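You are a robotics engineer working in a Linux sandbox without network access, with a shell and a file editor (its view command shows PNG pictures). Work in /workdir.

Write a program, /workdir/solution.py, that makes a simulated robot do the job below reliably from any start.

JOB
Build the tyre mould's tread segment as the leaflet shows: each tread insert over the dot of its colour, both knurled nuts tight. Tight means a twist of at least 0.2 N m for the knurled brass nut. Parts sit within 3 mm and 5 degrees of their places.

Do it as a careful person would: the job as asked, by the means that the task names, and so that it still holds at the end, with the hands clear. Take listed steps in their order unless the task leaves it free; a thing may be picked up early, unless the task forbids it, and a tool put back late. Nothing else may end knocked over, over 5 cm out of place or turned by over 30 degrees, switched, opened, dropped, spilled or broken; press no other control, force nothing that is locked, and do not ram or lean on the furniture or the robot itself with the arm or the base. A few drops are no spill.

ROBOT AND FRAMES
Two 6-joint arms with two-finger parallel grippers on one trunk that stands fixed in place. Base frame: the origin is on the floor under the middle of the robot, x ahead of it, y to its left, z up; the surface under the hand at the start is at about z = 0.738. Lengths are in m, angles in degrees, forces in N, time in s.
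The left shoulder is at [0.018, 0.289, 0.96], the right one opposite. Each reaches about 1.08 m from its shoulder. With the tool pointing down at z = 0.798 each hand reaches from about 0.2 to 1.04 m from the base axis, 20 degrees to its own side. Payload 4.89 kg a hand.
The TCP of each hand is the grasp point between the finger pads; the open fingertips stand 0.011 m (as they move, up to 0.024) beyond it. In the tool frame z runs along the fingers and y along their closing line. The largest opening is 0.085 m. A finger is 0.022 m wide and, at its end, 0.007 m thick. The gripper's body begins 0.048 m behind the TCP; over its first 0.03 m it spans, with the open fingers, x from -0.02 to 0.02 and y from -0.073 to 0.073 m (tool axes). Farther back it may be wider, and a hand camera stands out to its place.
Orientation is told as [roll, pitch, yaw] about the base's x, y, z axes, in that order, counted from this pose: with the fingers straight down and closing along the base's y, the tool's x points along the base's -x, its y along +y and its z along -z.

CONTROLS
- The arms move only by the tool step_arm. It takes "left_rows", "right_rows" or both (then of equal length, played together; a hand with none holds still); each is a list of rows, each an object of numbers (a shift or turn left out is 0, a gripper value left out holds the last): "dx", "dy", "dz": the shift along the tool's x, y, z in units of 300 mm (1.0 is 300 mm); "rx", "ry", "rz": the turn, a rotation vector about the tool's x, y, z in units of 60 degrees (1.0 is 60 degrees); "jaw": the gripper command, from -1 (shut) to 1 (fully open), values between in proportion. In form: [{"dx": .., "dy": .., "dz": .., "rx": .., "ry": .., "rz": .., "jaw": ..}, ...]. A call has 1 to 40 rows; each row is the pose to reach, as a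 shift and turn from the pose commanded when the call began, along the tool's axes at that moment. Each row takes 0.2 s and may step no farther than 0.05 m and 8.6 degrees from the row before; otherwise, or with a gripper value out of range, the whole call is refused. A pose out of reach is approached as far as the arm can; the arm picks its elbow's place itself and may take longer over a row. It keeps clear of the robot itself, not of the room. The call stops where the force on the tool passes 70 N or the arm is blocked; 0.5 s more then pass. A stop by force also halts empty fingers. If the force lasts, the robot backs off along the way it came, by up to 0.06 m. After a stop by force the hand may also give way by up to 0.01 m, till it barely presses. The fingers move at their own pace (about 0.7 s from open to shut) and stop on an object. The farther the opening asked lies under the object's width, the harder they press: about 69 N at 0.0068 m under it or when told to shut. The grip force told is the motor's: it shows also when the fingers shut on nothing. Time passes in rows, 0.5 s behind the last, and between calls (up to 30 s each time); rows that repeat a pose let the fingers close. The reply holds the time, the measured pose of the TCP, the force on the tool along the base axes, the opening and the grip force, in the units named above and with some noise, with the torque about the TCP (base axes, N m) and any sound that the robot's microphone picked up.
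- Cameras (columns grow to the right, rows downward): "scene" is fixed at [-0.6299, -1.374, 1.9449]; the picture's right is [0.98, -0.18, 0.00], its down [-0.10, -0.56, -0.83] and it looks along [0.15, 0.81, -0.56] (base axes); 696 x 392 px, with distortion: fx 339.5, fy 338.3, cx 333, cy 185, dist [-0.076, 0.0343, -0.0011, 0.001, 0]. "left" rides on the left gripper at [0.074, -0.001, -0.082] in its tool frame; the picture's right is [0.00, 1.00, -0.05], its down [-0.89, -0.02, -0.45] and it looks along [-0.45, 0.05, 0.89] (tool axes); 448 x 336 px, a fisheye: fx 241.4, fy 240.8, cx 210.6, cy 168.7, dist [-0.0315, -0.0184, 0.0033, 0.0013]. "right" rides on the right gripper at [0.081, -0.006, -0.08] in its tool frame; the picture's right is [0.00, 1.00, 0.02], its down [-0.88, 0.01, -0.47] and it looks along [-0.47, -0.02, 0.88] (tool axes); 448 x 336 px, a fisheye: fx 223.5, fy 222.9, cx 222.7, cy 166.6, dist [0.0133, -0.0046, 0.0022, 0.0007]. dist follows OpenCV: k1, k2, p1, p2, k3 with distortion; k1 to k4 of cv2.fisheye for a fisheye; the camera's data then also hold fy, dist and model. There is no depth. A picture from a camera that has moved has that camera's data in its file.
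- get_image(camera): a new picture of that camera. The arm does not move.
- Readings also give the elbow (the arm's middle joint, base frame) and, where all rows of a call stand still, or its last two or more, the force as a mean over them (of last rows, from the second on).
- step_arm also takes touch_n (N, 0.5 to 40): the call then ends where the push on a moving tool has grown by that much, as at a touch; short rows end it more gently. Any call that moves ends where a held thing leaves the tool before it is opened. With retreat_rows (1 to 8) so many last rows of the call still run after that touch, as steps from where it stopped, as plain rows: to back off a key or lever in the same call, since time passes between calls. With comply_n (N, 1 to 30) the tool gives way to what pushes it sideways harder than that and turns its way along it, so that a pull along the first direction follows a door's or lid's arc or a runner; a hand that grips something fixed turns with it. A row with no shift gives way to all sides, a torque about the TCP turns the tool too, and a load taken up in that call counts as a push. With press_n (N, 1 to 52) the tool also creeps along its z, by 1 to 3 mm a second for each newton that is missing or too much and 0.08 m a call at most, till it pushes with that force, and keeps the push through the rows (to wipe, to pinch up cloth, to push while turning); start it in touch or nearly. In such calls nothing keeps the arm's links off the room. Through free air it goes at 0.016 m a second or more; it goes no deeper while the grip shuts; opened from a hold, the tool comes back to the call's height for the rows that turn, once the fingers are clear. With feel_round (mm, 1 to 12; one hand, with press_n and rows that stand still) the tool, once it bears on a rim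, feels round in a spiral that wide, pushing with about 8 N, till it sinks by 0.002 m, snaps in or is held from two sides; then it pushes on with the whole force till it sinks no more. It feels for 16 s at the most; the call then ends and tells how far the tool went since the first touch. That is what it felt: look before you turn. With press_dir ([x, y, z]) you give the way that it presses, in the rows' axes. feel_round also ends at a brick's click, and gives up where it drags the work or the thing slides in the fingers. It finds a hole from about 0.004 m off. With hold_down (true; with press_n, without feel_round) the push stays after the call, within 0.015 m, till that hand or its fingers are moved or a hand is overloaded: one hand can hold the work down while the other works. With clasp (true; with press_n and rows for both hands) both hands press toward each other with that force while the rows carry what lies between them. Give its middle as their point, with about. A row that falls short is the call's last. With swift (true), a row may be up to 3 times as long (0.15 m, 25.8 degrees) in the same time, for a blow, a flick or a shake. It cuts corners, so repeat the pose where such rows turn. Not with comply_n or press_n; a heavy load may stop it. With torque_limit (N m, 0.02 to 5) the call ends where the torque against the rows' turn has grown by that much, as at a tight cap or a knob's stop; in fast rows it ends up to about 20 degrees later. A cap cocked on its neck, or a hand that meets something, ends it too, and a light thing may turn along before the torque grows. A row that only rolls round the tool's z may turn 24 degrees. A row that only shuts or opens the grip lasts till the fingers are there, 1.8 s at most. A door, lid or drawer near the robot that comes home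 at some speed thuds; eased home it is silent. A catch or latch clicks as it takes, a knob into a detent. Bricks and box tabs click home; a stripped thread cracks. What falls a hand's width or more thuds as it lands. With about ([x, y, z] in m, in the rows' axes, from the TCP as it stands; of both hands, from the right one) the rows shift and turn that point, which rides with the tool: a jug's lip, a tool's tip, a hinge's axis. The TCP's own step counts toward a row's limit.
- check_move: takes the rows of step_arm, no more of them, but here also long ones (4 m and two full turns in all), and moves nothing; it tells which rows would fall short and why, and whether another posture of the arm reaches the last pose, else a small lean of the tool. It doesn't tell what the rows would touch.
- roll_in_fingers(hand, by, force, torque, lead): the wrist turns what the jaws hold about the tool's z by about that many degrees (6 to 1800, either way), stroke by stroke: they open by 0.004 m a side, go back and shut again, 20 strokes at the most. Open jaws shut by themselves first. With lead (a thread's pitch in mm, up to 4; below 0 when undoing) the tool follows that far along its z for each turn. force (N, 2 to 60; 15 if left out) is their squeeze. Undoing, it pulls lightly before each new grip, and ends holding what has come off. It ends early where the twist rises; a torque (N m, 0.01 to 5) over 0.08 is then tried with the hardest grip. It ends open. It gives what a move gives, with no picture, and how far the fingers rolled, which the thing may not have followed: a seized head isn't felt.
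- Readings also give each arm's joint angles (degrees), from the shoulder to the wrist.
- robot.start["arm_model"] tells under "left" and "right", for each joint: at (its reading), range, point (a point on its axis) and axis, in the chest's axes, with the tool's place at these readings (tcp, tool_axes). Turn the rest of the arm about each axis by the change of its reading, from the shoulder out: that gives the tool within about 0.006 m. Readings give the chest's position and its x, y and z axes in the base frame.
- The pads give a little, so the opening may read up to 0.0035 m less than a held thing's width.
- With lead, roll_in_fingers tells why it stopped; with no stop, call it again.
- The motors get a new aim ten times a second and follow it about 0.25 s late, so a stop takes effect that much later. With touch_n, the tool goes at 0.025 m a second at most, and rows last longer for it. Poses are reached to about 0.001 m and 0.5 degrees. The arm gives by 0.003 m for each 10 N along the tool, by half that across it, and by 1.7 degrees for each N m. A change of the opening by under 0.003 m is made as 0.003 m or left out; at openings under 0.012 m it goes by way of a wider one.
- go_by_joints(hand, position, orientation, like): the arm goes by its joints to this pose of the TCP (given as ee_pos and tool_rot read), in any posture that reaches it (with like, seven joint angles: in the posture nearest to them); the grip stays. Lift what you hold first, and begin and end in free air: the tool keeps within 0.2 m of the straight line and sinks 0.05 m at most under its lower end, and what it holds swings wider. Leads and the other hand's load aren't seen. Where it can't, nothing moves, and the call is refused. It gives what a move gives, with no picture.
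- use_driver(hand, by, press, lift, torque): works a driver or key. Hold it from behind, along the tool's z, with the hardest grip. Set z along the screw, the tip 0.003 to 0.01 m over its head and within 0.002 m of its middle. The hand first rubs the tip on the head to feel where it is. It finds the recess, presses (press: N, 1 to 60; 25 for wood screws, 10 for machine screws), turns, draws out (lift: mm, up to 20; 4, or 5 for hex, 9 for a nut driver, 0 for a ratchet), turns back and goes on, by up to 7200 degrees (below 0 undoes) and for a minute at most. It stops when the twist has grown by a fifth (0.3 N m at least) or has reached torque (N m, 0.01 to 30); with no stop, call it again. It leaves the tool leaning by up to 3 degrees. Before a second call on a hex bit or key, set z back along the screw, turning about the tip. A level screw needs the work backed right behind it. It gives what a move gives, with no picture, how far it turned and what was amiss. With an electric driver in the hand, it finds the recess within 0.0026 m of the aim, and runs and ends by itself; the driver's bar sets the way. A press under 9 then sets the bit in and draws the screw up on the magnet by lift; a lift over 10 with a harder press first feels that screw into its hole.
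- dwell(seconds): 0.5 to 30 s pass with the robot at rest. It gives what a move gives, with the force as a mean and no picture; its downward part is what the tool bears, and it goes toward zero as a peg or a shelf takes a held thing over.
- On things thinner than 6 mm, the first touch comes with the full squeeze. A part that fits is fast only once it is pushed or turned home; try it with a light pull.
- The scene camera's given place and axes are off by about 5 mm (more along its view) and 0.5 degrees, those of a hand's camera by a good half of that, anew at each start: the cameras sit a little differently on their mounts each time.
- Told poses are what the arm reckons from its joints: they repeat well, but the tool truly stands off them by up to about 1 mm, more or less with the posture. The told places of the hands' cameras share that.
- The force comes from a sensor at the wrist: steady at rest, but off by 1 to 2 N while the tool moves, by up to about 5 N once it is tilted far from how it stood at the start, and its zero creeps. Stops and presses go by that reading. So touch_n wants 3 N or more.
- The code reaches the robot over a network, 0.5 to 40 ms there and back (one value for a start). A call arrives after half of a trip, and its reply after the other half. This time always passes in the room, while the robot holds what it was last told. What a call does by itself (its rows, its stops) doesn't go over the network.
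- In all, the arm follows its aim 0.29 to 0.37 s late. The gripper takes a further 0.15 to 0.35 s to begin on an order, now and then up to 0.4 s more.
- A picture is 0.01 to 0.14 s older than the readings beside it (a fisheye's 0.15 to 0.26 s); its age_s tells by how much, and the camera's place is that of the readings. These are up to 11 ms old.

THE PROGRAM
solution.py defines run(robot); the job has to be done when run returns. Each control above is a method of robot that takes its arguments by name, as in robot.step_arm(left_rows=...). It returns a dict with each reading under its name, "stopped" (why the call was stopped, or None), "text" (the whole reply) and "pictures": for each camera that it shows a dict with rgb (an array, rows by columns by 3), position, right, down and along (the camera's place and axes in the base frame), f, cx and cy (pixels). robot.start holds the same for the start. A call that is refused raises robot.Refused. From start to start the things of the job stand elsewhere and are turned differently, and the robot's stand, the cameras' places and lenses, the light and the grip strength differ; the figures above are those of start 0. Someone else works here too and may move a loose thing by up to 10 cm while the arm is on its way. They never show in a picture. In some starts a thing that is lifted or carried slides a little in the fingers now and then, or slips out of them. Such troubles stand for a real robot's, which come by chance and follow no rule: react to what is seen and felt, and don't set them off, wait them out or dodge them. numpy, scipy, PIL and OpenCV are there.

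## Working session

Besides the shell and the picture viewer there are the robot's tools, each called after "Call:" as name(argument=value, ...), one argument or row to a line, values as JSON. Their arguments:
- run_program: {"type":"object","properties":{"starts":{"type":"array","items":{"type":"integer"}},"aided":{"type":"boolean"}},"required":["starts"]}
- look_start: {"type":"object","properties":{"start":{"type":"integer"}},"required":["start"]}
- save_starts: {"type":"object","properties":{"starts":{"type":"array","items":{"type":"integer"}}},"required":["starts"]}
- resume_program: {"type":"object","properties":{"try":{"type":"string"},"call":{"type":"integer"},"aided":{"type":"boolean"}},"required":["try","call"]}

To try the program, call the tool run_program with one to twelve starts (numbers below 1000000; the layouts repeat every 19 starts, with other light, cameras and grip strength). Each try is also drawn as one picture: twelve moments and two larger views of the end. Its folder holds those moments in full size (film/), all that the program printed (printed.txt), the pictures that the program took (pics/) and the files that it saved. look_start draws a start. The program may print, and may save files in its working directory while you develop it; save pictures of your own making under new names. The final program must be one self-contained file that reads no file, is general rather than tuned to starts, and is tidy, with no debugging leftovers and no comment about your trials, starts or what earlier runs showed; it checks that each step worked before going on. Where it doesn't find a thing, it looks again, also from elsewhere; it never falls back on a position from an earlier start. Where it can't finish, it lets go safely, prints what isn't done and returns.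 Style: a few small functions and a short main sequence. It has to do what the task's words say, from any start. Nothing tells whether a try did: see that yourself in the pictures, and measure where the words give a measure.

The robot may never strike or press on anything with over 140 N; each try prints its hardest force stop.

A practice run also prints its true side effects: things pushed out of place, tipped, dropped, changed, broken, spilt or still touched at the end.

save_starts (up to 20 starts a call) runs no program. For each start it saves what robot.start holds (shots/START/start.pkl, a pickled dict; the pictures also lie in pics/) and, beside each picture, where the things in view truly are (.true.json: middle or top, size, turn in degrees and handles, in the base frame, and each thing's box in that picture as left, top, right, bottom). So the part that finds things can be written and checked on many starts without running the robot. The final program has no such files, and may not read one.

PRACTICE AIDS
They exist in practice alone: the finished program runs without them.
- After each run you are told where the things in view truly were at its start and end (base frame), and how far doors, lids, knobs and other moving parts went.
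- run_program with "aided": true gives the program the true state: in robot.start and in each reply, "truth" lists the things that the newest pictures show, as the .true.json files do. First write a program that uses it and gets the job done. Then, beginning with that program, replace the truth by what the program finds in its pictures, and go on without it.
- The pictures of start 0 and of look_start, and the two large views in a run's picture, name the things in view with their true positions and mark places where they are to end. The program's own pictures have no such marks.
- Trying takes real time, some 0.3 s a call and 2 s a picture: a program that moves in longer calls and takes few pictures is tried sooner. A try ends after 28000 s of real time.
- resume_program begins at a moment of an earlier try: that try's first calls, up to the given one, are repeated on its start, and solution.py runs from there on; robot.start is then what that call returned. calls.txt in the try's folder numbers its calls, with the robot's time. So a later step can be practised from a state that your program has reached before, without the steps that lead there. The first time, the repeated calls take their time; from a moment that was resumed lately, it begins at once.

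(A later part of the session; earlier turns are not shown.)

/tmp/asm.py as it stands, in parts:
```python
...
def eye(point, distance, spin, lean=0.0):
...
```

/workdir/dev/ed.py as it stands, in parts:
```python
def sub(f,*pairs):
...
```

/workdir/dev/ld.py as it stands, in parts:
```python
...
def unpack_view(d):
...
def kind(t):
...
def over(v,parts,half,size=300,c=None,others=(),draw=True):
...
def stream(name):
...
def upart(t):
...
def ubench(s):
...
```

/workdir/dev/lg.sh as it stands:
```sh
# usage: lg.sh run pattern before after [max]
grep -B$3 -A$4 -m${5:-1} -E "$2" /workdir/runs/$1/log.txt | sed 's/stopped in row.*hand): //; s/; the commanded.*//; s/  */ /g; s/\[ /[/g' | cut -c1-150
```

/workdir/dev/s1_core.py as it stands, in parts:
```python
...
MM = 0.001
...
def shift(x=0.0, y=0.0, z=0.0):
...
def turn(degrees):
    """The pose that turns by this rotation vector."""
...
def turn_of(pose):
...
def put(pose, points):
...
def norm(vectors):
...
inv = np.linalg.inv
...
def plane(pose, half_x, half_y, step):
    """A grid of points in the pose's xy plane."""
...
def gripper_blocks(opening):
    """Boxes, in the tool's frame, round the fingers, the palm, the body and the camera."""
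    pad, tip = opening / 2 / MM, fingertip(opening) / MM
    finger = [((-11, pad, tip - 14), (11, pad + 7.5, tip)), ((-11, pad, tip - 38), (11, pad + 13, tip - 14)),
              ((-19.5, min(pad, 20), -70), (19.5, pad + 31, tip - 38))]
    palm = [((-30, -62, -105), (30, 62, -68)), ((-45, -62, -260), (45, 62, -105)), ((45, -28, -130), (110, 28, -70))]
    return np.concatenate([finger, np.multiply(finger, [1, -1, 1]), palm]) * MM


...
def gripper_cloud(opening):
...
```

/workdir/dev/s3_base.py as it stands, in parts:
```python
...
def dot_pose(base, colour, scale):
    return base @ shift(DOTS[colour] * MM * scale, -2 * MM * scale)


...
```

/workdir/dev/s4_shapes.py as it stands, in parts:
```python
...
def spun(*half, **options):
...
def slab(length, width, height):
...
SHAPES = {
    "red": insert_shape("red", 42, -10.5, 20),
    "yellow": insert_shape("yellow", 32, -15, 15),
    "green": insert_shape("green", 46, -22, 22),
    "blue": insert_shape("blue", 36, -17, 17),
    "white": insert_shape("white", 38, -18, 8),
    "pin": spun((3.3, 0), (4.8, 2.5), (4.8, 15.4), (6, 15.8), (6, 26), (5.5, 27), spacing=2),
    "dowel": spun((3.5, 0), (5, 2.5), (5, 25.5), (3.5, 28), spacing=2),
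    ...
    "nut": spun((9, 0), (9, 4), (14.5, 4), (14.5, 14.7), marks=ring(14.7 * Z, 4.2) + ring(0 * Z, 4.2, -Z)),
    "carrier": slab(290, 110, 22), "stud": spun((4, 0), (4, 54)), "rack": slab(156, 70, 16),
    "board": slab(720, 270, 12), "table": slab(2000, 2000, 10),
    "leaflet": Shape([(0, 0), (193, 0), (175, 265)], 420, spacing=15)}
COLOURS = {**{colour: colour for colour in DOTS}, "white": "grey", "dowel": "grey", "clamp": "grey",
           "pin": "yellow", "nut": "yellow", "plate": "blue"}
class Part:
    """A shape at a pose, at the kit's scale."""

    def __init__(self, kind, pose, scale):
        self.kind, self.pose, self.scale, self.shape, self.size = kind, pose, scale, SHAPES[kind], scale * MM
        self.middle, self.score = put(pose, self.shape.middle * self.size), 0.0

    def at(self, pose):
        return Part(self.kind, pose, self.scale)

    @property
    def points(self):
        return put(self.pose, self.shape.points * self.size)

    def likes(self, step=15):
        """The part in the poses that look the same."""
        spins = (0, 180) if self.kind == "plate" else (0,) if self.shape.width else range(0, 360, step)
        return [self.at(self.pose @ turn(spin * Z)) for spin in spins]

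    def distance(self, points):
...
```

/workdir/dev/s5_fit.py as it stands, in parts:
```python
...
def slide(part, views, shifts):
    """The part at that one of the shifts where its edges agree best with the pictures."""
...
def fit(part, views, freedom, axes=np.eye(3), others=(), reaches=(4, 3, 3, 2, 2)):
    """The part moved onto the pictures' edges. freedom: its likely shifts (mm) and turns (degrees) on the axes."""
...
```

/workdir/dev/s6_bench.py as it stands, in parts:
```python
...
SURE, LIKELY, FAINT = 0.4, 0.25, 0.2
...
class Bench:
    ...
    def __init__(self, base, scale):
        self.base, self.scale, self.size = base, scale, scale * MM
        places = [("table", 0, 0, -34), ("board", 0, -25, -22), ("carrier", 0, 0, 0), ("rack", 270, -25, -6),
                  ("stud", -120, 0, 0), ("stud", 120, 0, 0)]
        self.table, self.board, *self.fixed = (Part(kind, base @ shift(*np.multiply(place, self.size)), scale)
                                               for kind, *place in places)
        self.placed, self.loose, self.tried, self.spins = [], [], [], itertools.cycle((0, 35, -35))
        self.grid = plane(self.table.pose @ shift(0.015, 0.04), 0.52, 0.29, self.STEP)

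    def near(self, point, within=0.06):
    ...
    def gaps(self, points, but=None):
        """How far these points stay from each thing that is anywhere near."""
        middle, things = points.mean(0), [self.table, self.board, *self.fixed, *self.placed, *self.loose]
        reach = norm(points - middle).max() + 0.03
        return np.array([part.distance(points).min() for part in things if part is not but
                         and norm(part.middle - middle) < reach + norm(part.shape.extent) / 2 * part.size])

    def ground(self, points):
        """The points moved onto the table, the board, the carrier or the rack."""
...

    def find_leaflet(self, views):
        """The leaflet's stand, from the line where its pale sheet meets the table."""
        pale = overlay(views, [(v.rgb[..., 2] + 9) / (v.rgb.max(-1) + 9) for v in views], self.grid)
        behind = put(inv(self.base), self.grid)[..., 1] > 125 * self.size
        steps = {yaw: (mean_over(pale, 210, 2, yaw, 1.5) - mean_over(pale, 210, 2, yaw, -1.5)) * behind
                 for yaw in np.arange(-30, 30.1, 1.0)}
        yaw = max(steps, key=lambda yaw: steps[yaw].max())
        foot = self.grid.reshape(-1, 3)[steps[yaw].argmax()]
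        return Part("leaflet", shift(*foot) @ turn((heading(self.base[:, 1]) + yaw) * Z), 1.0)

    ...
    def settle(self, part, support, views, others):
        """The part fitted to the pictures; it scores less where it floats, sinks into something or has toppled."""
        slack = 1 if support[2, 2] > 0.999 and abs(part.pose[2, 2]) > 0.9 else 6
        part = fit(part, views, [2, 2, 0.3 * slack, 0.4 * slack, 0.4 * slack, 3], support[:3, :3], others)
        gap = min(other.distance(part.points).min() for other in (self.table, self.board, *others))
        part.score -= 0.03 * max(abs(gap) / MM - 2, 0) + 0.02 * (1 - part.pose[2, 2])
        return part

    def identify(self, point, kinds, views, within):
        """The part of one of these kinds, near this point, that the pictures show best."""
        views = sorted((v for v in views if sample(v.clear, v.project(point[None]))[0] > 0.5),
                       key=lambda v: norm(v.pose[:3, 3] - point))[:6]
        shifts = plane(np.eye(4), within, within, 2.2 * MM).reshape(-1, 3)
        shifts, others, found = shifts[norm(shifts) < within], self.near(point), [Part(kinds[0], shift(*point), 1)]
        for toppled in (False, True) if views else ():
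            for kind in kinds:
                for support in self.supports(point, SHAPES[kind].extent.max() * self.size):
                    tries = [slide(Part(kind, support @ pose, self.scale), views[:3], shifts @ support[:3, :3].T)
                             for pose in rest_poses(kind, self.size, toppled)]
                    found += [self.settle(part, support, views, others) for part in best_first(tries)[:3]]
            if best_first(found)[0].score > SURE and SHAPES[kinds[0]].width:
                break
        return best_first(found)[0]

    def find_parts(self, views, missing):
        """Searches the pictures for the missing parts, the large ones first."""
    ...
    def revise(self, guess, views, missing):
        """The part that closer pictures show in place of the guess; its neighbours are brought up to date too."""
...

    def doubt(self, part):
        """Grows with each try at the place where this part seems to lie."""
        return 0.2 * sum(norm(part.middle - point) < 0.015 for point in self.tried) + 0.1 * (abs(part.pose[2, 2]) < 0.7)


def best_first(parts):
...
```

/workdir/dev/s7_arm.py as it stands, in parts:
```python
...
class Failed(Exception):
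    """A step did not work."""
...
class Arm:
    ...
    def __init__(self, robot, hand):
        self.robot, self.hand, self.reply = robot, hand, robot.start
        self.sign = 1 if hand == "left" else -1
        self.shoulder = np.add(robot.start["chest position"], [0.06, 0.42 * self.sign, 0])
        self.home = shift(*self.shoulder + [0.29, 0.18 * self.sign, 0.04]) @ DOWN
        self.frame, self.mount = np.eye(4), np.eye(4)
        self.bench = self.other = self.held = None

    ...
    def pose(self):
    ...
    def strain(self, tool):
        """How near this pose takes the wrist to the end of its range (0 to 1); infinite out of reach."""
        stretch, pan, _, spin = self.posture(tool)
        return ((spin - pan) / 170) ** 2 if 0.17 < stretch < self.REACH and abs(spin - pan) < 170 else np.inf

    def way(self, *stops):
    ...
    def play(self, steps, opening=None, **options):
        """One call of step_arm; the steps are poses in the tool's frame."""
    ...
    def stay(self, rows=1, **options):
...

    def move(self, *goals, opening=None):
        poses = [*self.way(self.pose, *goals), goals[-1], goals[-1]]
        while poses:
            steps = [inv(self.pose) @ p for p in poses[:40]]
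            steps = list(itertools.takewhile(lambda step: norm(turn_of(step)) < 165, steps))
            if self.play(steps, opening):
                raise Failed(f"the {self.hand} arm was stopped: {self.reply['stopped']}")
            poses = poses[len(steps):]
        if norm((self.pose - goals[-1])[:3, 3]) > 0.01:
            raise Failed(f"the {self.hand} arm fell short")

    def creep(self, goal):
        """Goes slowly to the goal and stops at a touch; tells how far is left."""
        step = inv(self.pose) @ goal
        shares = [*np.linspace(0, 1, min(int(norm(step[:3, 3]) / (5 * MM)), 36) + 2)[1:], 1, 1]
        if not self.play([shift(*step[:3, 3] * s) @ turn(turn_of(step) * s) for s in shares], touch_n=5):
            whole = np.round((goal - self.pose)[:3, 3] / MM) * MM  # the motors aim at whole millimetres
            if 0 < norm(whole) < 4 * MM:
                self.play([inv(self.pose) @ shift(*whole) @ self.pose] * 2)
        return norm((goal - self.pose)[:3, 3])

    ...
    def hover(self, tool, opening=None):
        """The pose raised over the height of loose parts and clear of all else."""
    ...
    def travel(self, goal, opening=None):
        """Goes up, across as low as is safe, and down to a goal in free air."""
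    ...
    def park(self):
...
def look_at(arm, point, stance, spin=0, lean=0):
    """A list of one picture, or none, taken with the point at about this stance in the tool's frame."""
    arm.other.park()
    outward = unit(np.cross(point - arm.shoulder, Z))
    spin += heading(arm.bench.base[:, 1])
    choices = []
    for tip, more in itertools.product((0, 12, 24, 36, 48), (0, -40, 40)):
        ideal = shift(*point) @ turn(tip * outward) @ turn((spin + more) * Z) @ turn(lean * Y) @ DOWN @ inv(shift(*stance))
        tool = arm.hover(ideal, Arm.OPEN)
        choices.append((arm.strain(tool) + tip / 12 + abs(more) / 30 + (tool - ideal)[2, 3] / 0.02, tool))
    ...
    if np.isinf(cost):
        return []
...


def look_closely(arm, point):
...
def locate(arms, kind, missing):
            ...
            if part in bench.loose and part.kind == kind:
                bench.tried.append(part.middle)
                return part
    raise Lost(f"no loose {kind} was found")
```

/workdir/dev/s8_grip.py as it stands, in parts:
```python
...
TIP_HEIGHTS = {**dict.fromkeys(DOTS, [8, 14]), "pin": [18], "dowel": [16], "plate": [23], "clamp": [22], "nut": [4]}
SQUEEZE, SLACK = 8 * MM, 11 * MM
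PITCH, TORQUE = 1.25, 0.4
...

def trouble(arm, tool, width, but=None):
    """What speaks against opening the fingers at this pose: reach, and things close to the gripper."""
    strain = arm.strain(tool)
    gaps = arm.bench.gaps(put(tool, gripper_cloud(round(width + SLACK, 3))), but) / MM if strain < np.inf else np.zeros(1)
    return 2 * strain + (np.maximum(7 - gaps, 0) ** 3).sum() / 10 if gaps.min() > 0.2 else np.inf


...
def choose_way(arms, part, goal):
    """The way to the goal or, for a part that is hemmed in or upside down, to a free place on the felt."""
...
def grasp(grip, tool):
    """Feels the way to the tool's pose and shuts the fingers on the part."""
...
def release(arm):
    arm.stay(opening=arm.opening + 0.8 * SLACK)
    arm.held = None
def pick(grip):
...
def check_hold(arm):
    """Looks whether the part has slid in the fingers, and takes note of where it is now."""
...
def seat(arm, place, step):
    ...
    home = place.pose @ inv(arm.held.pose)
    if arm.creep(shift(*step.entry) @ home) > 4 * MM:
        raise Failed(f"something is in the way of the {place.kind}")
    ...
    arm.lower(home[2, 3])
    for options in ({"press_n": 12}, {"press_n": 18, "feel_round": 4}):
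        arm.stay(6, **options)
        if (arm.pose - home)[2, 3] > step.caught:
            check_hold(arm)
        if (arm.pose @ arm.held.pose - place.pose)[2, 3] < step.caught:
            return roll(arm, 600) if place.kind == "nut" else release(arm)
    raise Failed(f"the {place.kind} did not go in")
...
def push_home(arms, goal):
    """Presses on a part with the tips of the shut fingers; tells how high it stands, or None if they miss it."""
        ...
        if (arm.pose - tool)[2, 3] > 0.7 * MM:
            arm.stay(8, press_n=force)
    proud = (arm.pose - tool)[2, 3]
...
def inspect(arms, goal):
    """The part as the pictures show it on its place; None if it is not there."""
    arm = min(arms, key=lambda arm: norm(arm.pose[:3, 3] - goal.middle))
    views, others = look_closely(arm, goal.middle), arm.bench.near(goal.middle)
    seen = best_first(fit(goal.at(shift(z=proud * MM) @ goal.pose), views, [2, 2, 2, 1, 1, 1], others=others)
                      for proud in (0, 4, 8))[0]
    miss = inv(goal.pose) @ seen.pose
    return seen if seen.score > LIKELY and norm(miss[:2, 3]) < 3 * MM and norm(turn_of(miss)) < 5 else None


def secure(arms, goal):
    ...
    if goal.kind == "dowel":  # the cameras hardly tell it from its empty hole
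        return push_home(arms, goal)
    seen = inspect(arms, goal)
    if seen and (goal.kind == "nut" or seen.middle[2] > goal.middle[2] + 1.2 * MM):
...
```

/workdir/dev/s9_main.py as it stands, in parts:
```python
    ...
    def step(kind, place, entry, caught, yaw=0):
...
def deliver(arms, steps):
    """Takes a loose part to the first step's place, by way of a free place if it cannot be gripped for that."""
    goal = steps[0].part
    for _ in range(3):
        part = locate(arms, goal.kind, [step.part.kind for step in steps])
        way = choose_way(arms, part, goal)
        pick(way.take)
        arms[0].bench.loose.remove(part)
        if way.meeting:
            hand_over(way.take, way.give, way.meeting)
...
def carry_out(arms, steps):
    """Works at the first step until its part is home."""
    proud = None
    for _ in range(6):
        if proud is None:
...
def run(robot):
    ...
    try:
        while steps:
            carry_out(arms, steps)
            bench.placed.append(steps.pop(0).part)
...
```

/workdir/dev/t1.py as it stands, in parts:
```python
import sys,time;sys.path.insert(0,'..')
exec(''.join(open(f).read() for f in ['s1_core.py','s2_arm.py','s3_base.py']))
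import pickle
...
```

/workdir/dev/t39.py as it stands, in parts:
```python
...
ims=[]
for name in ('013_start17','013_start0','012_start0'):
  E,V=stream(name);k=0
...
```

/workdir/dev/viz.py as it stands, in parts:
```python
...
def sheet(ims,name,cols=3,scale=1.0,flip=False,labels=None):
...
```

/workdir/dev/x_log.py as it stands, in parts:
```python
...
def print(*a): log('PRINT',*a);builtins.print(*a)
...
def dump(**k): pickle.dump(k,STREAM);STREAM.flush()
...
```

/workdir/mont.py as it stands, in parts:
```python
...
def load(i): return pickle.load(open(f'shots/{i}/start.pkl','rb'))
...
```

View /workdir/v/a.png

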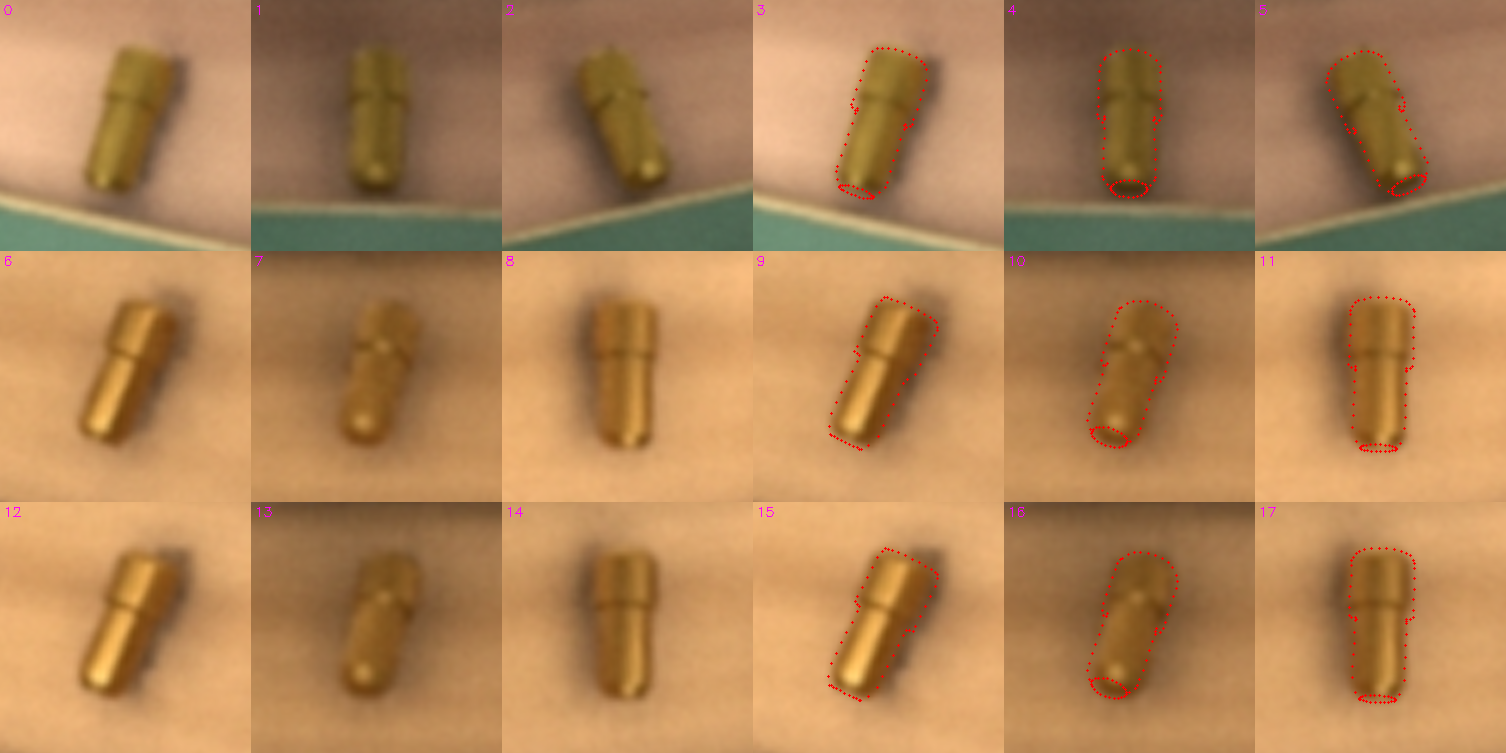

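```bash
cd /workdir/dev; cat > t40.py <<'E'
from ld import *
if not os.path.exists('data/pins.pkl'):
  C=[]
  for name in ('013_start17','013_start0','013_start1','013_start6','013_start14','013_start3'):
    E,V=stream(name);k=0
    for e in E:
      if e['ev']=='revise' and e['guess'][0] in('pin','dowel'):
        views=[V[i] for i in e['views']];g=upart(e['guess'])
        T=[t for v in views for t in v.truth if kind(t) in('pin','dowel') and norm(t['centre']-g.middle)<.008]
        if T and (T[0]['tilt']>45 or k<3): k+=T[0]['tilt']<45;C.append((name,e,[dict(v.__dict__) for v in views],T[0]))
  pickle.dump(C,open('data/pins.pkl','wb'))
C=[(a,e,[unpack_view(d) for d in vs],t) for a,e,vs,t in pickle.load(open('data/pins.pkl','rb'))]
VAR={'old':[(3.3, 0), (4.8, 2.5), (4.8, 15.4), (6, 15.8), (6, 26), (5.5, 27)],
'a':[(3.3, 0), (4.8, 2.5), (4.8, 17), (6, 17.4), (6, 26), (5.5, 27)],
'b':[(3.3, 0), (4.8, 2.5), (4.8, 17.5), (6, 17.5), (6, 26), (5.5, 27)],
'c':[(2.5, 0), (4.8, 3), (4.8, 17), (6, 17.4), (6, 26), (5.5, 27)],
'd':[(0,-.3),(3, .5), (4.8, 3), (4.8, 17), (6, 17.4), (6, 26), (5.5, 27)],
'e':[(2.5, 0), (4.8, 3), (4.8, 18), (6, 18), (6, 26), (5.5, 27)]}
for nm,o in VAR.items():
    SHAPES['pin']=spun(*o,spacing=2);L=[];S=[]
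    for name,e,views,t in C:
        if kind(t)!='pin': continue
        b=ubench(e['state']);g=upart(e['guess']);b.loose=[p for p in b.loose if norm(p.middle-g.middle)>.009];others=b.near(g.middle)
        g=Part('pin',g.pose,g.scale);g=g.at(shift(*t['centre']-g.middle)@g.pose)
        p=b.settle(g,np.eye(4),views,others)
        if t['tilt']<45: S.append(p.score);continue
        f=b.settle(g.at(shift(*g.middle)@turn(180*Z)@shift(*-g.middle)@g.pose),np.eye(4),views,others)
        if abs(put(inv(b.base),g.middle)[0]-.197)<.01: p,f=(f,p) if p.pose[0,2]>0 else (p,f)
        L.append(f'{p.score*100:.0f}/{f.score*100:.0f}')
    print(nm,np.mean(S).round(3),np.min(S).round(3),*L)
E
python t40.py
```

```text
old 0.603 0.375 50/17 38/44 59/32 43/49 40/49 44/48 42/46 43/46 44/46 48/20
a 0.61 0.381 51/17 38/45 61/31 45/49 40/50 43/47 42/47 44/42 46/46 49/20
b 0.604 0.328 41/15 30/26 42/16 35/29 33/31 37/28 34/29 35/24 39/31 38/8
c 0.606 0.34 50/16 36/45 62/28 43/47 39/48 43/45 41/44 43/44 45/45 50/18
d 0.608 0.393 54/16 35/45 66/25 43/47 38/50 43/49 41/46 42/46 45/47 50/19
e 0.601 0.303 41/13 26/24 43/12 32/28 29/30 33/27 32/26 31/25 36/30 38/8
```

```bash
cd /workdir/dev; cat > t41.py <<'E'
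from ld import *
C=[(a,e,[unpack_view(d) for d in vs],t) for a,e,vs,t in pickle.load(open('data/pins.pkl','rb'))]
ims=[]
for name,e,views,t in C:
    if name=='013_start17' and e['n'] in(421,471) or name=='013_start6' and e['n']==378:
        b=ubench(e['state']);g=upart(e['guess']);p=b.revise(g,views,e['missing'])
        ims+=[over(v,[p],.024,250,draw=d) for d in(0,1) for v in views]
sheet(ims,'a',6)
E
python t41.py
```

```text
(no output)
```

View /workdir/v/a.png

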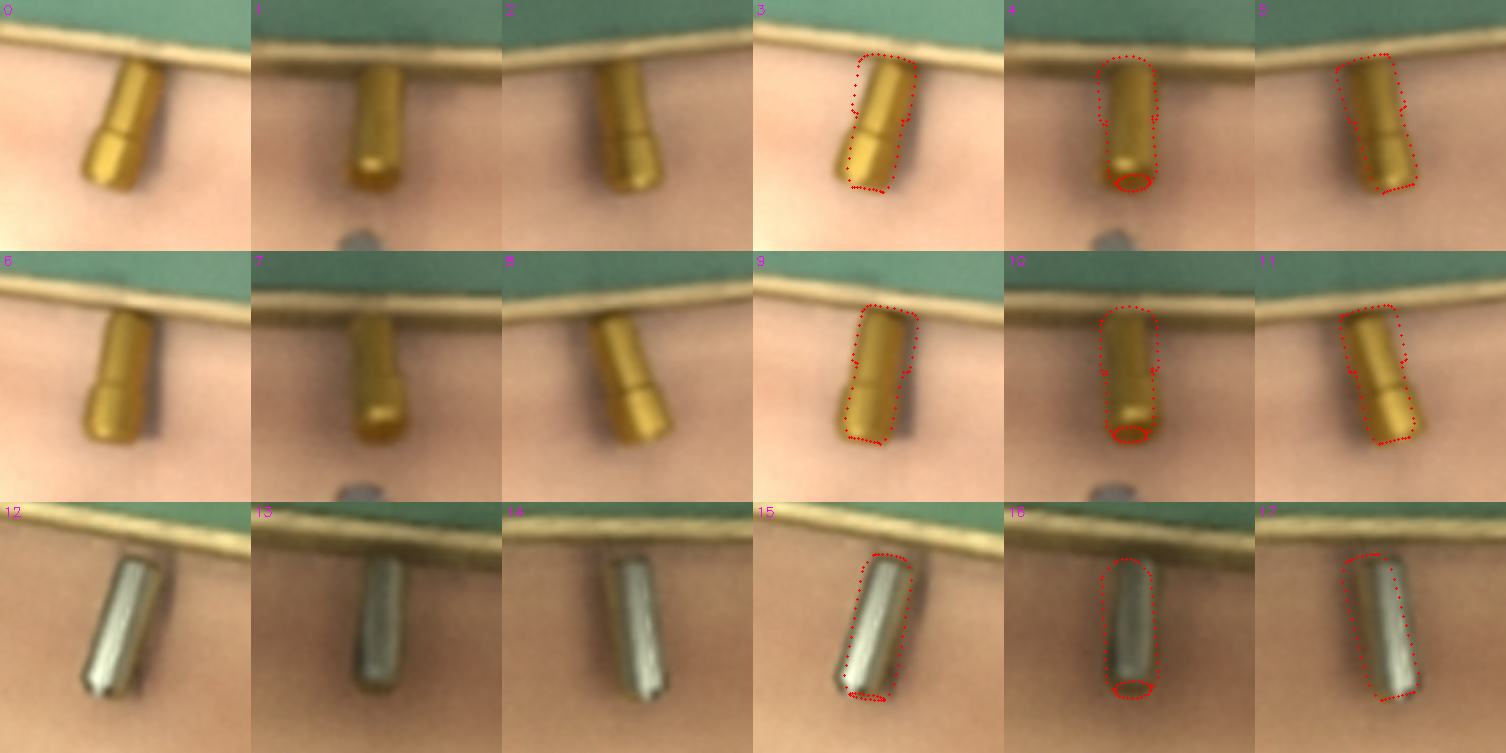

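```bash
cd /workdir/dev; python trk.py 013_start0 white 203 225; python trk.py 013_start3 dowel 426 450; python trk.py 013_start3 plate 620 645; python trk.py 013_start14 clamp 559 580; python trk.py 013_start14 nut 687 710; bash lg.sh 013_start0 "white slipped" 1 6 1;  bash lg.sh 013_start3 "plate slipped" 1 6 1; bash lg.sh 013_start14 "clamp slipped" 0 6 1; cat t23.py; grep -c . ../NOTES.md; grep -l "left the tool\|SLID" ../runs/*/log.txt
```

```text
206 [-311.  -37.   57. -145.    0.]; 207 [-301.  -36.   -3. -141.    0.]; 
429 [  46. -206.   53.    0.    0.]; 430 [  55. -232.  -27.   -0.   90.]; 447 [ 328. -204.   53.    0.    0.]; 448 [-56.  36.  59.   0.   0.]; 450 [-56.  35.  19.   0.   0.]; 
643 [ 117. -127.   64.  179.    0.]; 644 [  -1.   37.   73. -180.    0.]; 645 [ -93. -110.    3.   -1.    0.]; 
563 [  78.  160.   -8. -129.   90.]; 
690 [305. 117.  51.   0.  26.]; 691 [-248. -108.  -14.    0.    0.]; 
[207 370s] SOUND ['heard: thud']
[207 370s] PRINT Trying again: the white slipped out of the fingers.
[214 382s] inspect white ABSENT T:[-376.5 -36.2 -19.7] y-141 t0/0
[255 431s] survey 38s leaflet [5. 162. -32.4 0. 0. 93. ] plate82 plate82 white56 clamp73 clamp70 nut88 nut78 pin48 pin48L pin45L pin46L dowel56 dowel5
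[261 468s] revise white 0.56 -> white 0.53 3 at [-301.2 -37. -3.9] T:[0.7 -0.5 1.1] y-0 t0/0
[261 468s] == way white l0w51.5l0 l1w51.5l0 direct
[264 477s] shut 43.5 -> 51.2 F67.8 [0. 0.2 0.4] [0. 0. -0.1 -0.1 0. 0. ]
[267 485s] hold w51.2 T:[-0.6 0. -0.7] y0 t0/0
[624 1154s] STOP step_arm the held thing left the tool
[624 1154s] PRINT Trying again: the plate slipped out of the fingers.
[631 1167s] inspect plate ABSENT T:[-93.3 -144.2 -19.9] y-1 t0/0
[638 1180s] revise plate 0.74 -> plate 0.82 3 at [117.4 -126.1 1.9] T:[-0.6 0.1 1.4] y-180 t0/0
[638 1180s] == way plate r0w16.9l0 r7w16.9l0 direct
[642 1191s] shut 0.0 -> 16.8 F89.7 [0.7 -1.3 0.7] [0.1 0.2 0. -0.1 -0. 0.1]
[645 1196s] hold w16.8 T:[0. 0.1 -0.7] y180 t0/0
[649 1202s] creep [0.4 -0.2 -13.8 0.1 0.1 -0.1] [1.9 -1.5 -1.5]
[563 980s] PRINT Trying again: the clamp slipped out of the fingers.
[570 992s] inspect clamp ABSENT T:[-33.4 159.8 -29.6] y-129 t90/0
[611 1041s] survey 5s leaflet [9. 194. -32.7 0. 0. 90. ] clamp70L nut67 nut82
[617 1056s] revise clamp 0.70 -> clamp 0.64 3 at [77.6 161.1 -8.2] T:[-1.2 -0.1 -0.1] y-0 t90/90
[617 1056s] == way clamp l4w39.3l1 r1w50.0l0 direct
[620 1064s] shut 31.3 -> 38.4 F25.5 [1.2 0.1 2.5] [0.1 0.1 -0.1 -0. 0. -0. ]
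[625 1082s] shut 42.0 -> 49.9 F29.2 [-0.3 -1.7 -0.6] [-0.1 -0.1 -0.1 0. 0.1 0.1]
from t21 import *
def desc(g):
    t=g.part.pose@g.hold
    return f'{g.arm.hand[0]}{g.cost:.0f}w{g.width*1000:.0f}l{np.degrees(np.arccos(-t[2,2]*.99999)):.0f}'
for i in map(int,sys.argv[1:]):
    D,b,arms=setup(i);out=[];t0=time.time()
    for st in leaflet_steps(b):
        P=[p for p in b.loose if p.kind==st.part.kind]
        if P:
            p=min(P,key=b.doubt)
            w=plan(arms,p,st.part)
            if not w or w[0].take.cost>10 or w[0].give.cost>30 or w[0].meeting:
                s=p.kind+' '+(desc(w[0].take)+'/'+desc(w[0].give) if w else 'NO')
                if not w or w[0].take.cost>18:
                    a=min(arms,key=lambda a:norm(p.middle-a.shoulder));g=laid_out(a,p);w=plan(arms,p,g)
                    s+=' >'+(desc(w[0].take)+'/'+desc(w[0].give) if w else 'NO')
                    b.loose.remove(p);p=g;b.loose.append(p);w=plan(arms,p,st.part);s+=' >'+(desc(w[0].take)+'/'+desc(w[0].give) if w else 'NO')
                out.append(s)
            b.loose.remove(p)
        b.placed.append(st.part)
    print(i,f'{time.time()-t0:.0f}s',out,flush=True)
15
../runs/012_start1/log.txt
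../runs/013_start0/log.txt
../runs/013_start14/log.txt
../runs/013_start3/log.txt
../runs/013_start5/log.txt
../runs/013_start7/log.txt
../runs/013_start8/log.txt
```

```bash
cd /workdir/dev; cat > t42.py <<'E'
from ld import *
COLOURS['carrier']='grey'
np.set_printoptions(precision=1)
for name in sys.argv[1:]:
    E,V=stream(name);out={'hold':[],'confirm':[]}
    for e in E:
        if e['ev'] in out:
            b=ubench(e['state']);p=upart(e['part']);views=[V[e['view']]] if e['ev']=='hold' else V[e['first']:e['first']+3]
            c=fit(b.fixed[0],views,[2,2,0,0,0,1],b.base[:3,:3],b.placed+[p],(6,4,3,2,2));m=inv(b.base)@c.pose
            out[e['ev']].append((p.kind[:2],m[0,3]*1000,m[1,3]*1000,turn_of(m)[2],c.score))
    for k,o in out.items(): print(name,k,' '.join('%s(%.1f %.1f %.1f|%.0f)'%(*a[:4],a[4]*100) for a in o[::2]).replace('0.','.'))
E
python t42.py 013_start{4,2,7,14}
```

```text
013_start4 hold re(1.0 .7 -.0|10) ye(-.3 1.0 -.0|45) bl(-3.8 .7 .0|59) pi(.7 .7 .0|29) pi(-.7 .8 .1|44) do(.6 1.1 .1|57) do(-1.5 1.5 -.1|64) pl(-.4 2.5 .1|71) pl(-1.7 2.4 -.1|52) pl(-.1 2.4 -.1|68) pl(.0 2.2 -.1|36)
013_start4 confirm re(.3 .5 .1|43) ye(.5 .4 .1|42) bl(-.6 .5 .0|63) pi(.4 .5 .2|64) pi(-.6 .2 -.1|60) pl(-.5 2.9 -.1|64) pl(-2.1 2.6 -.1|58) pl(-2.0 2.9 -.1|63)
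013_start2 hold re(.4 -.0 -.3|74) gr(-3.7 .7 -.0|61) wh(-.4 1.2 -.1|63) pi(.9 .8 .0|42) pi(-.7 .6 .1|71) do(.4 .3 .1|67) do(-.6 -.1 -.0|66) pl(1.0 1.0 .1|50) cl(.2 -.2 -.1|63) cl(.3 1.9 -.4|62) cl(.1 2.0 -.4|68) nu(-.1 1.0 -.1|59)
013_start2 confirm re(.8 .0 .0|43) gr(-.8 .1 -.1|60) wh(.0 .2 -.2|67) pi(.8 .3 .1|64) pi(-.1 .3 -.1|67) pl(-.8 .8 .1|62) cl(-.2 .9 -.2|75) nu(.6 1.2 .1|66) nu(.1 1.2 -.2|70)
013_start7 hold re(.3 1.3 .5|74) gr(-1.5 .6 .1|68) wh(-.1 1.0 -.1|70) pi(.5 1.1 .0|46) pi(-.6 1.2 -.1|42) do(.2 .2 .1|70) do(-.4 .2 -.1|71) pl(.2 3.2 .8|56) cl(-.4 1.6 .3|71) nu(.0 .7 .3|59) nu(-.1 4.0 -1.2|33) nu(-.2 4.0 -1.2|36) nu(-.5 2.2 -.1|20) nu(-.1 2.1 -.2|21) nu(-.3 4.3 -1.2|38) nu(-.0 2.5 -.2|20) nu(.2 2.4 -.2|21)
013_start7 confirm re(.5 .2 .2|50) gr(-1.0 -.3 -.1|64) wh(-.2 -.2 -.0|68) pi(.4 .1 .1|59) pi(-.7 .1 -.0|66) pl(-.1 .7 -.1|65) cl(-.4 1.1 -.2|70) nu(-.0 4.7 -1.1|45) nu(.2 4.7 -1.1|48) nu(-.2 4.8 -1.1|45)
013_start14 hold re(-.4 .7 -.1|17) gr(-.8 .5 -.1|46) wh(-.4 .5 -.2|17) pi(1.0 .8 .1|42) pi(-.5 1.2 -.1|68) do(.7 -.1 .1|64) do(-.4 -.2 -.1|65) pl(.1 .6 -.1|12) cl(-.4 1.2 .3|62) cl(-3.7 2.9 -.7|31) nu(-.7 .9 -.1|46)
013_start14 confirm re(.4 -.1 .0|42) gr(-.7 .2 -.0|67) wh(-.1 .1 -.1|65) pi(-.4 .7 .0|63) pi(-.5 .3 -.0|64) pl(.5 .9 -.0|58) cl(.3 1.2 .0|62) nu(-.1 1.6 .1|59) nu(.0 1.2 -.0|67) nu(.0 1.3 -.0|69)
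```

```bash
cd /workdir; cat > solution.py <<'E'
def run(robot):
    def go(rows, **k):
        try: r = robot.step_arm(right_rows=rows, **k)
        except robot.Refused as e: print('refused', e); return
        print(k, r['time_s'], r['right_ee_pos'], r['right_tool_rot'], r['right_ft_force'], r['stopped'])
    go([{}] * 8, press_n=20, comply_n=2)
    go([{}] * 8, press_n=52, comply_n=2)
    go([{}] * 8, press_n=52, comply_n=2)
    go([{}] * 20, press_n=52, comply_n=2)
    go([{'dz': 0.01}] * 4)
    go([{'dz': -0.055}] * 2)
E
```

```text
(no output)
```

Call:
resume_program(
  try="013_start4",
  call=351,
)

```text
start 4: the program ran to its end; ended at 646 s after 6 calls; force stops 0; side effects: segment dowel is still touched; picture: runs/014_start4/film.png
truly, at the start (base frame, m): red-dot tread insert middle [0.649, -0.245, 0.77], turned 163.0 degrees; brass stud pin middle [0.604, -0.266, 0.765], turned 20.0 degrees; yellow-dot tread insert middle [0.468, 0.232, 0.766], turned 137.0 degrees; brass stud pin middle [0.406, -0.279, 0.765], turned -175.0 degrees; green-dot tread insert middle [0.486, 0.301, 0.76], turned -41.0 degrees; blue-dot tread insert middle [0.498, 0.129, 0.766], turned 93.0 degrees; brass stud pin middle [0.377, -0.333, 0.753], turned -159.0 degrees; white-dot tread insert middle [0.666, 0.144, 0.77], turned -90.0 degrees; brass stud pin middle [0.356, -0.359, 0.753], turned 141.0 degrees; steel dowel middle [0.485, -0.268, 0.765], turned 17.0 degrees; steel dowel middle [0.629, -0.132, 0.765], turned -5.0 degrees; steel dowel middle [0.653, -0.377, 0.765], turned 35.0 degrees; steel dowel middle [0.669, -0.206, 0.753], turned -46.0 degrees; blue shoulder plate middle [0.431, 0.054, 0.776], turned 83.0 degrees; black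 end clamp middle [0.53, 0.195, 0.773], turned -59.0 degrees; blue shoulder plate middle [0.428, -0.16, 0.776], turned 77.0 degrees
truly, at the end (base frame, m): red-dot tread insert middle [0.559, 0.007, 0.791], turned -90.0 degrees; brass stud pin middle [0.559, 0.007, 0.804], turned 110.0 degrees; yellow-dot tread insert middle [0.558, -0.029, 0.787], turned -91.0 degrees; brass stud pin middle [0.558, -0.029, 0.797], turned -146.0 degrees; green-dot tread insert middle [0.557, -0.067, 0.785], turned -91.0 degrees; blue-dot tread insert middle [0.556, -0.108, 0.788], turned -91.0 degrees; brass stud pin middle [0.556, -0.108, 0.797], turned -71.0 degrees; white-dot tread insert middle [0.556, -0.144, 0.791], turned -91.0 degrees; brass stud pin middle [0.556, -0.144, 0.805], turned -115.0 degrees; steel dowel middle [0.485, -0.268, 0.765], turned 17.0 degrees; steel dowel middle [0.594, -0.01, 0.775], turned -20.0 degrees; steel dowel middle [0.653, -0.377, 0.765], turned 35.0 degrees; steel dowel middle [0.669, -0.206, 0.753], turned -46.0 degrees; blue shoulder plate middle [0.431, 0.054, 0.776], turned 83.0 degrees; black end clamp middle [0.53, 0.195, 0.773], turned -59.0 degrees; blue shoulder plate middle [0.428, -0.16, 0.776], turned 77.0 degrees
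{'press_n': 20, 'comply_n': 2} 634.6 [0.5992, -0.0095, 0.8197] [-0.2, -0.4, -1.4] [-1.3, 0.3, 20.9] None
{'press_n': 52, 'comply_n': 2} 636.9 [0.599, -0.0099, 0.8113] [-0.1, 1.0, -1.2] [-1.2, -3.3, 44.5] None
{'press_n': 52, 'comply_n': 2} 639.1 [0.5994, -0.0101, 0.8111] [0.2, 1.9, -1.3] [1.5, 1.0, 51.6] None
{'press_n': 52, 'comply_n': 2} 643.8 [0.6007, -0.01, 0.8113] [-0.4, 5.3, -1.5] [3.6, 1.6, 51.5] None
{} 645.2 [0.6006, -0.01, 0.8113] [-0.4, 5.2, -1.5] [4.1, 0.9, 57.6] None
{} 646.3 [0.6006, -0.01, 0.8115] [-0.4, 5.4, -1.5] [7.8, 5.4, 23.0] None
```

```bash
cd /workdir/dev; mkdir -p bak3; cp s*.py x_log.py bak3/; python - <<'E'
from ed import *
sub('s1_core.py',"""[((-11, pad, tip - 14), (11, pad + 7.5, tip)), ((-11, pad, tip - 38), (11, pad + 13, tip - 14)),""",
"""[((-11, pad, tip - 6), (11, pad + 7.5, tip)), ((-11, pad, tip - 38), (11, pad + 13, tip - 6)),""")
sub('s3_base.py',"-2 * MM * scale)","-2.3 * MM * scale)")
sub('s4_shapes.py',"spun((3.3, 0), (4.8, 2.5), (4.8, 15.4), (6, 15.8), (6, 26), (5.5, 27), spacing=2)",
"spun((0.5, 0), (3, 0.7), (4.8, 3), (4.8, 16.8), (6, 17.2), (6, 26), (5.5, 27), spacing=2)",
"slab(290, 110, 22)","slab(289, 110, 22)",
'''"dowel": "grey", "clamp": "grey",''','''"dowel": "grey", "clamp": "grey", "carrier": "grey",''',
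'''    @property
    def points(self):''','''    def move(self, motion):
        self.pose, self.middle = motion @ self.pose, put(motion, self.middle)

    @property
    def points(self):''')
sub('s6_bench.py',
'''        self.placed, self.loose, self.tried, self.spins = [], [], [], itertools.cycle((0, 35, -35))
''','''        self.mould = [part for part in self.fixed if part.kind != "rack"]
        self.placed, self.aim, self.loose, self.tried, self.spins = [], [], [], [], itertools.cycle((0, 35, -35))
''',
'''        """How far these points stay from each thing that is anywhere near."""
        middle, things = points.mean(0), [self.table, self.board, *self.fixed, *self.placed, *self.loose]
''','''        """How far these points stay from each thing nearby; with no part in question, from the next place too."""
        things = [self.table, self.board] + self.fixed + self.placed + self.loose + self.aim * (but is None)
        middle = points.mean(0)
''',
'''    def find_leaflet(self''','''    def follow(self, views):
        """Takes note if the carrier has slid on the felt; the places on it go along."""
        carrier, shifts = self.mould[0], plane(np.eye(4), 12 * MM, 12 * MM, 2 * MM).reshape(-1, 3)
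        here, there = (fit(start, views, [2, 2, 0, 0, 0, 1], others=self.placed + self.aim, reaches=(6, 4, 3, 2, 2))
                       for start in (carrier, slide(carrier, views, shifts)))
        seen = there if there.score > here.score + 0.1 else here
        if seen.score > SURE and norm(seen.points - carrier.points).max() > 1.3 * MM:
            motion = seen.pose @ inv(carrier.pose)
            for part in self.mould:
                part.move(motion)

    def find_leaflet(self''',
'''        part.score -= 0.03 * max(abs(gap) / MM - 2, 0) + 0.02 * (1 - part.pose[2, 2])
''','''        part.score -= 0.03 * max(abs(gap) / MM - 2, 0) + 0.02 * (1 - part.pose[2, 2])
        sunk = (self.ground(part.points) - part.points)[:, 2]
        part.move(shift(z=sunk[sunk < 3 * MM].max(initial=0)))
''',
'''        return best_first(found)[0]

''','''        return max(found, key=lambda part: part.score - 0.1 * sum(
            old.kind == part.kind and old.pose[:3, 2] @ part.pose[:3, 2] > 0.8 for old in self.tries(part)))

''',
'''    def doubt(self, part):
        """Grows with each try at the place where this part seems to lie."""
        return 0.2 * sum(norm(part.middle - point) < 0.015 for point in self.tried) + 0.1 * (abs(part.pose[2, 2]) < 0.7)
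''','''    def tries(self, part):
        """The parts that the fingers have failed to find where this one seems to lie."""
        return [old for old in self.tried if norm(part.middle - old.middle) < 0.015]

    def doubt(self, part):
        return 0.2 * len(self.tries(part)) + 0.1 * (abs(part.pose[2, 2]) < 0.7)
''')
sub('s7_arm.py',
'''        self.frame, self.mount = np.eye(4), np.eye(4)
''','''        self.frame, self.mount, self.misses = np.eye(4), np.eye(4), []
''',
'''        return ((spin - pan) / 170) ** 2 if 0.17 < stretch < self.REACH and abs(spin - pan) < 170 else np.inf
''','''        within = 0.14 < stretch < self.REACH and abs(spin - pan) < 170 and pan * self.sign > -55
        return ((spin - pan) / 170) ** 2 if within else np.inf
''',
'''    def move(self, *goals, opening=None):
        poses = [*self.way(self.pose, *goals), goals[-1], goals[-1]]
        while poses:
            steps = [inv(self.pose) @ p for p in poses[:40]]
            steps = list(itertools.takewhile(lambda step: norm(turn_of(step)) < 165, steps))
            if self.play(steps, opening):
                raise Failed(f"the {self.hand} arm was stopped: {self.reply['stopped']}")
            poses = poses[len(steps):]
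        if norm((self.pose - goals[-1])[:3, 3]) > 0.01:
            raise Failed(f"the {self.hand} arm fell short")
''','''    def move(self, *goals, opening=None):
        """Goes through the goals; a second go makes up for what the arm had given under a push."""
        for stops, tolerance in ((goals, 4 * MM), (goals[-1:], 10 * MM)):
            poses = [*self.way(self.pose, *stops), goals[-1], goals[-1]]
            while poses:
                steps = [inv(self.pose) @ p for p in poses[:40]]
                steps = list(itertools.takewhile(lambda step: norm(turn_of(step)) < 165, steps))
                if self.play(steps, opening):
                    raise Failed(f"the {self.hand} arm was stopped: {self.reply['stopped']}")
                poses = poses[len(steps):]
            if norm((self.pose - goals[-1])[:3, 3]) < tolerance:
                return
        raise Failed(f"the {self.hand} arm fell short")
''',
"0 < norm(whole) < 4 * MM","0 < norm(whole) < 6 * MM")
sub('s8_grip.py',"SQUEEZE, SLACK = 8 * MM, 11 * MM","SQUEEZE, SLACK = 8 * MM, 9 * MM",
'''    """What speaks against opening the fingers at this pose: reach, and things close to the gripper."""
    strain = arm.strain(tool)
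    gaps = arm.bench.gaps(put(tool, gripper_cloud(round(width + SLACK, 3))), but) / MM if strain < np.inf else np.zeros(1)
    return 2 * strain + (np.maximum(7 - gaps, 0) ** 3).sum() / 10 if gaps.min() > 0.2 else np.inf
''','''    """What speaks against working the fingers at this pose: reach, grips that missed there, things close by."""
    cost = 2 * arm.strain(tool) + sum(15 / (1 + np.sum(((tool - miss) * [2, 2, 2, 100]) ** 2)) for miss in arm.misses)
    if cost == np.inf:
        return cost
    cloud = np.vstack([gripper_cloud(round(opening, 3)) for opening in (width, width + SLACK)])
    gaps = arm.bench.gaps(put(tool, cloud), but) / MM
    return cost + (np.maximum(7 - gaps, 0) ** 3).sum() / 10 if gaps.min() > 0.2 else np.inf
''',"def trouble(arm, tool, width, but=None):","def trouble(arm, tool, width, but):",
"arm.opening + 0.8 * SLACK","arm.opening + SLACK",
'''    arm.other.park()
    arm.travel(arm.hover(tool @ shift(z=-0.06), grip.width + SLACK), grip.width + SLACK)
    grasp(grip, tool)
''','''    arm.misses.append(tool)
    arm.other.park()
    arm.travel(arm.hover(tool @ shift(z=-0.06), grip.width + SLACK), grip.width + SLACK)
    grasp(grip, tool)
    arm.misses.pop()
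''',
'''    if arm.creep(shift(*step.entry) @ home) > 4 * MM:''','''    if arm.creep(shift(*step.entry) @ home) > 6 * MM:''',
'''    for options in ({"press_n": 12}, {"press_n": 18, "feel_round": 4}):
        arm.stay(6, **options)
        if (arm.pose - home)[2, 3] > step.caught:
            check_hold(arm)
        if (arm.pose @ arm.held.pose - place.pose)[2, 3] < step.caught:
''','''    for options in [{"press_n": 12}] + 2 * [{"press_n": 18, "feel_round": 4}]:
        arm.stay(6, **options)
        if (arm.pose - home)[2, 3] < -8 * MM:
            raise Failed(f"nothing bears the {place.kind}")
        if (arm.pose - home)[2, 3] > step.caught:
            check_hold(arm)
        if (arm.pose @ arm.held.pose - place.pose)[2, 3] < step.caught:
''',
"            arm.stay(8, press_n=force)","            arm.stay(7, press_n=force, comply_n=2)",
'''    views, others = look_closely(arm, goal.middle), arm.bench.near(goal.middle)
    seen = best_first(fit(goal.at(shift(z=proud * MM) @ goal.pose), views, [2, 2, 2, 1, 1, 1], others=others)
                      for proud in (0, 4, 8))[0]
    miss = inv(goal.pose) @ seen.pose
    return seen if seen.score > LIKELY and norm(miss[:2, 3]) < 3 * MM and norm(turn_of(miss)) < 5 else None
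''','''    views, others = look_closely(arm, goal.middle), arm.bench.near(goal.middle)
    arm.bench.follow(views)
    seen = best_first(fit(goal.at(shift(z=proud * MM) @ goal.pose), views, [2, 2, 2, 0.3, 0.3, 1], others=others)
                      for proud in (0, 4, 8))[0]
    aside, askew = norm((seen.middle - goal.middle)[:2]), norm(turn_of(inv(goal.pose) @ seen.pose))
    return seen if seen.score > LIKELY and aside < 3 * MM and askew < 5 else None
''',
'''        return push_home(arms, goal)
    seen''','''        proud = push_home(arms, goal)
        inspect(arms, goal)
        return proud
    seen''')
sub('s9_main.py','''    proud = None
''','''    proud, arms[0].bench.aim = None, [steps[0].part]
''','''    try:
        while steps:''','''    bench.mould += [step.part for step in steps]
    try:
        while steps:''',
'''        way = choose_way(arms, part, goal)
        pick(way.take)
        arms[0].bench.loose.remove(part)
''','''        bench.tried.append(part)
        way = choose_way(arms, part, goal)
        pick(way.take)
        bench.loose.remove(bench.tried.pop())
''',"    goal = steps[0].part\n","    goal, bench = steps[0].part, arms[0].bench\n")
sub('s7_arm.py',"                bench.tried.append(part.middle)\n","")
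E
cat t21.py t30.py all.sh
```

```text
from ld import *
cv2.setNumThreads(1)
class Rb:
    def __init__(s,i): s.start=pickle.load(open(f'../shots/{i}/start.pkl','rb'))
def setup(i):
    D=data(i);b=Bench(D['B'],D['k']);F,lf=pickle.load(open(f'data/fit{i}.pkl','rb'))
    b.loose=[Part(kd,T if kd!='dowel' or T[2,2]>-.5 else T@shift(z=28*D['k']*MM)@DOWN,D['k']) for kd,T,_,_ in F];b.fixed.append(Part('leaflet',lf,1))
    r=Rb(i);arms=L,R=Arm(r,'left'),Arm(r,'right');L.other,R.other=R,L;L.bench=R.bench=b
    return D,b,arms
if __name__=='__main__':
  for i in map(int,sys.argv[1:]):
    D,b,arms=setup(i);out=[];t0=time.time()
    lf=b.find_leaflet([v for v in D['V'] if v.tag=='cal' and v.hand=='left']);e=inv(b.fixed[-1].pose)@lf.pose
    if norm(e[:3,3])>.012 or norm(turn_of(e))>2: out.append(f'leaf {(e[:2,3]*1000).round()} {turn_of(e)[2]:.0f}')
    for st in leaflet_steps(b):
        P=[p for p in b.loose if p.kind==st.part.kind]
        if P:
            p=P[0]
            try:
                take,give,tools=plan(arms,p,st.part);lean=np.degrees(np.arccos(-give.hold[2,2]*.99999))
                if take.cost>12 or give.cost>24 or lean>1 or tools: out.append(f'{p.kind} {take.arm.hand[0]} {take.cost:.0f}/{give.cost:.0f} l{lean:.0f}'+' H'*bool(tools))
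            except Failed as e: out.append('NO '+p.kind)
            b.loose.remove(p)
        b.placed.append(st.part)
    print(i,f'{time.time()-t0:.0f}s',out,flush=True)
from ld import *
cv2.setNumThreads(1)
def insp(goal,views,b):
    o=b.near(goal.middle)
    return best_first(fit(goal.at(shift(z=d*MM)@goal.pose),views,[2,2,2,1,1,1],others=o) for d in (0,4,8))[0]
P={};N={}
for name in sys.argv[1:]:
    E,V=stream(name)
    C=[e for e in E if e['ev']=='confirm']
    if name=='012_start0': C=C[:9]
    for i,e in enumerate(C):
        b=ubench(e['state']);g=upart(e['part']);W=V[e['first']:e['first']+3];s=insp(g,W,b);k=lambda g:'insert' if g.kind in DOTS else g.kind
        P.setdefault(k(g),[]).append([s.score,*((s.middle-g.middle)@b.base[:3,:3]*1000),norm(turn_of(inv(g.pose)@s.pose))]);b.placed.append(g)
        for f in C[i+1:i+3]:
            h=upart(f['part'])
            if norm(h.middle-g.middle)<.1: N.setdefault(k(h),[]).append(insp(h,W,b).score)
for k,A in P.items(): print(k,len(A),np.min(A,0),np.median(A,0),np.max(A,0),'absent',np.sort(N.get(k,[0]))[-3:])
export OMP_NUM_THREADS=1 OPENBLAS_NUM_THREADS=1; python $1 0 2 4 6 8 10 12 14 16 18 >/tmp/o1 2>&1 & python $1 1 3 5 7 9 11 13 15 17 >/tmp/o2 2>&1; wait; cat /tmp/o1 /tmp/o2
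```

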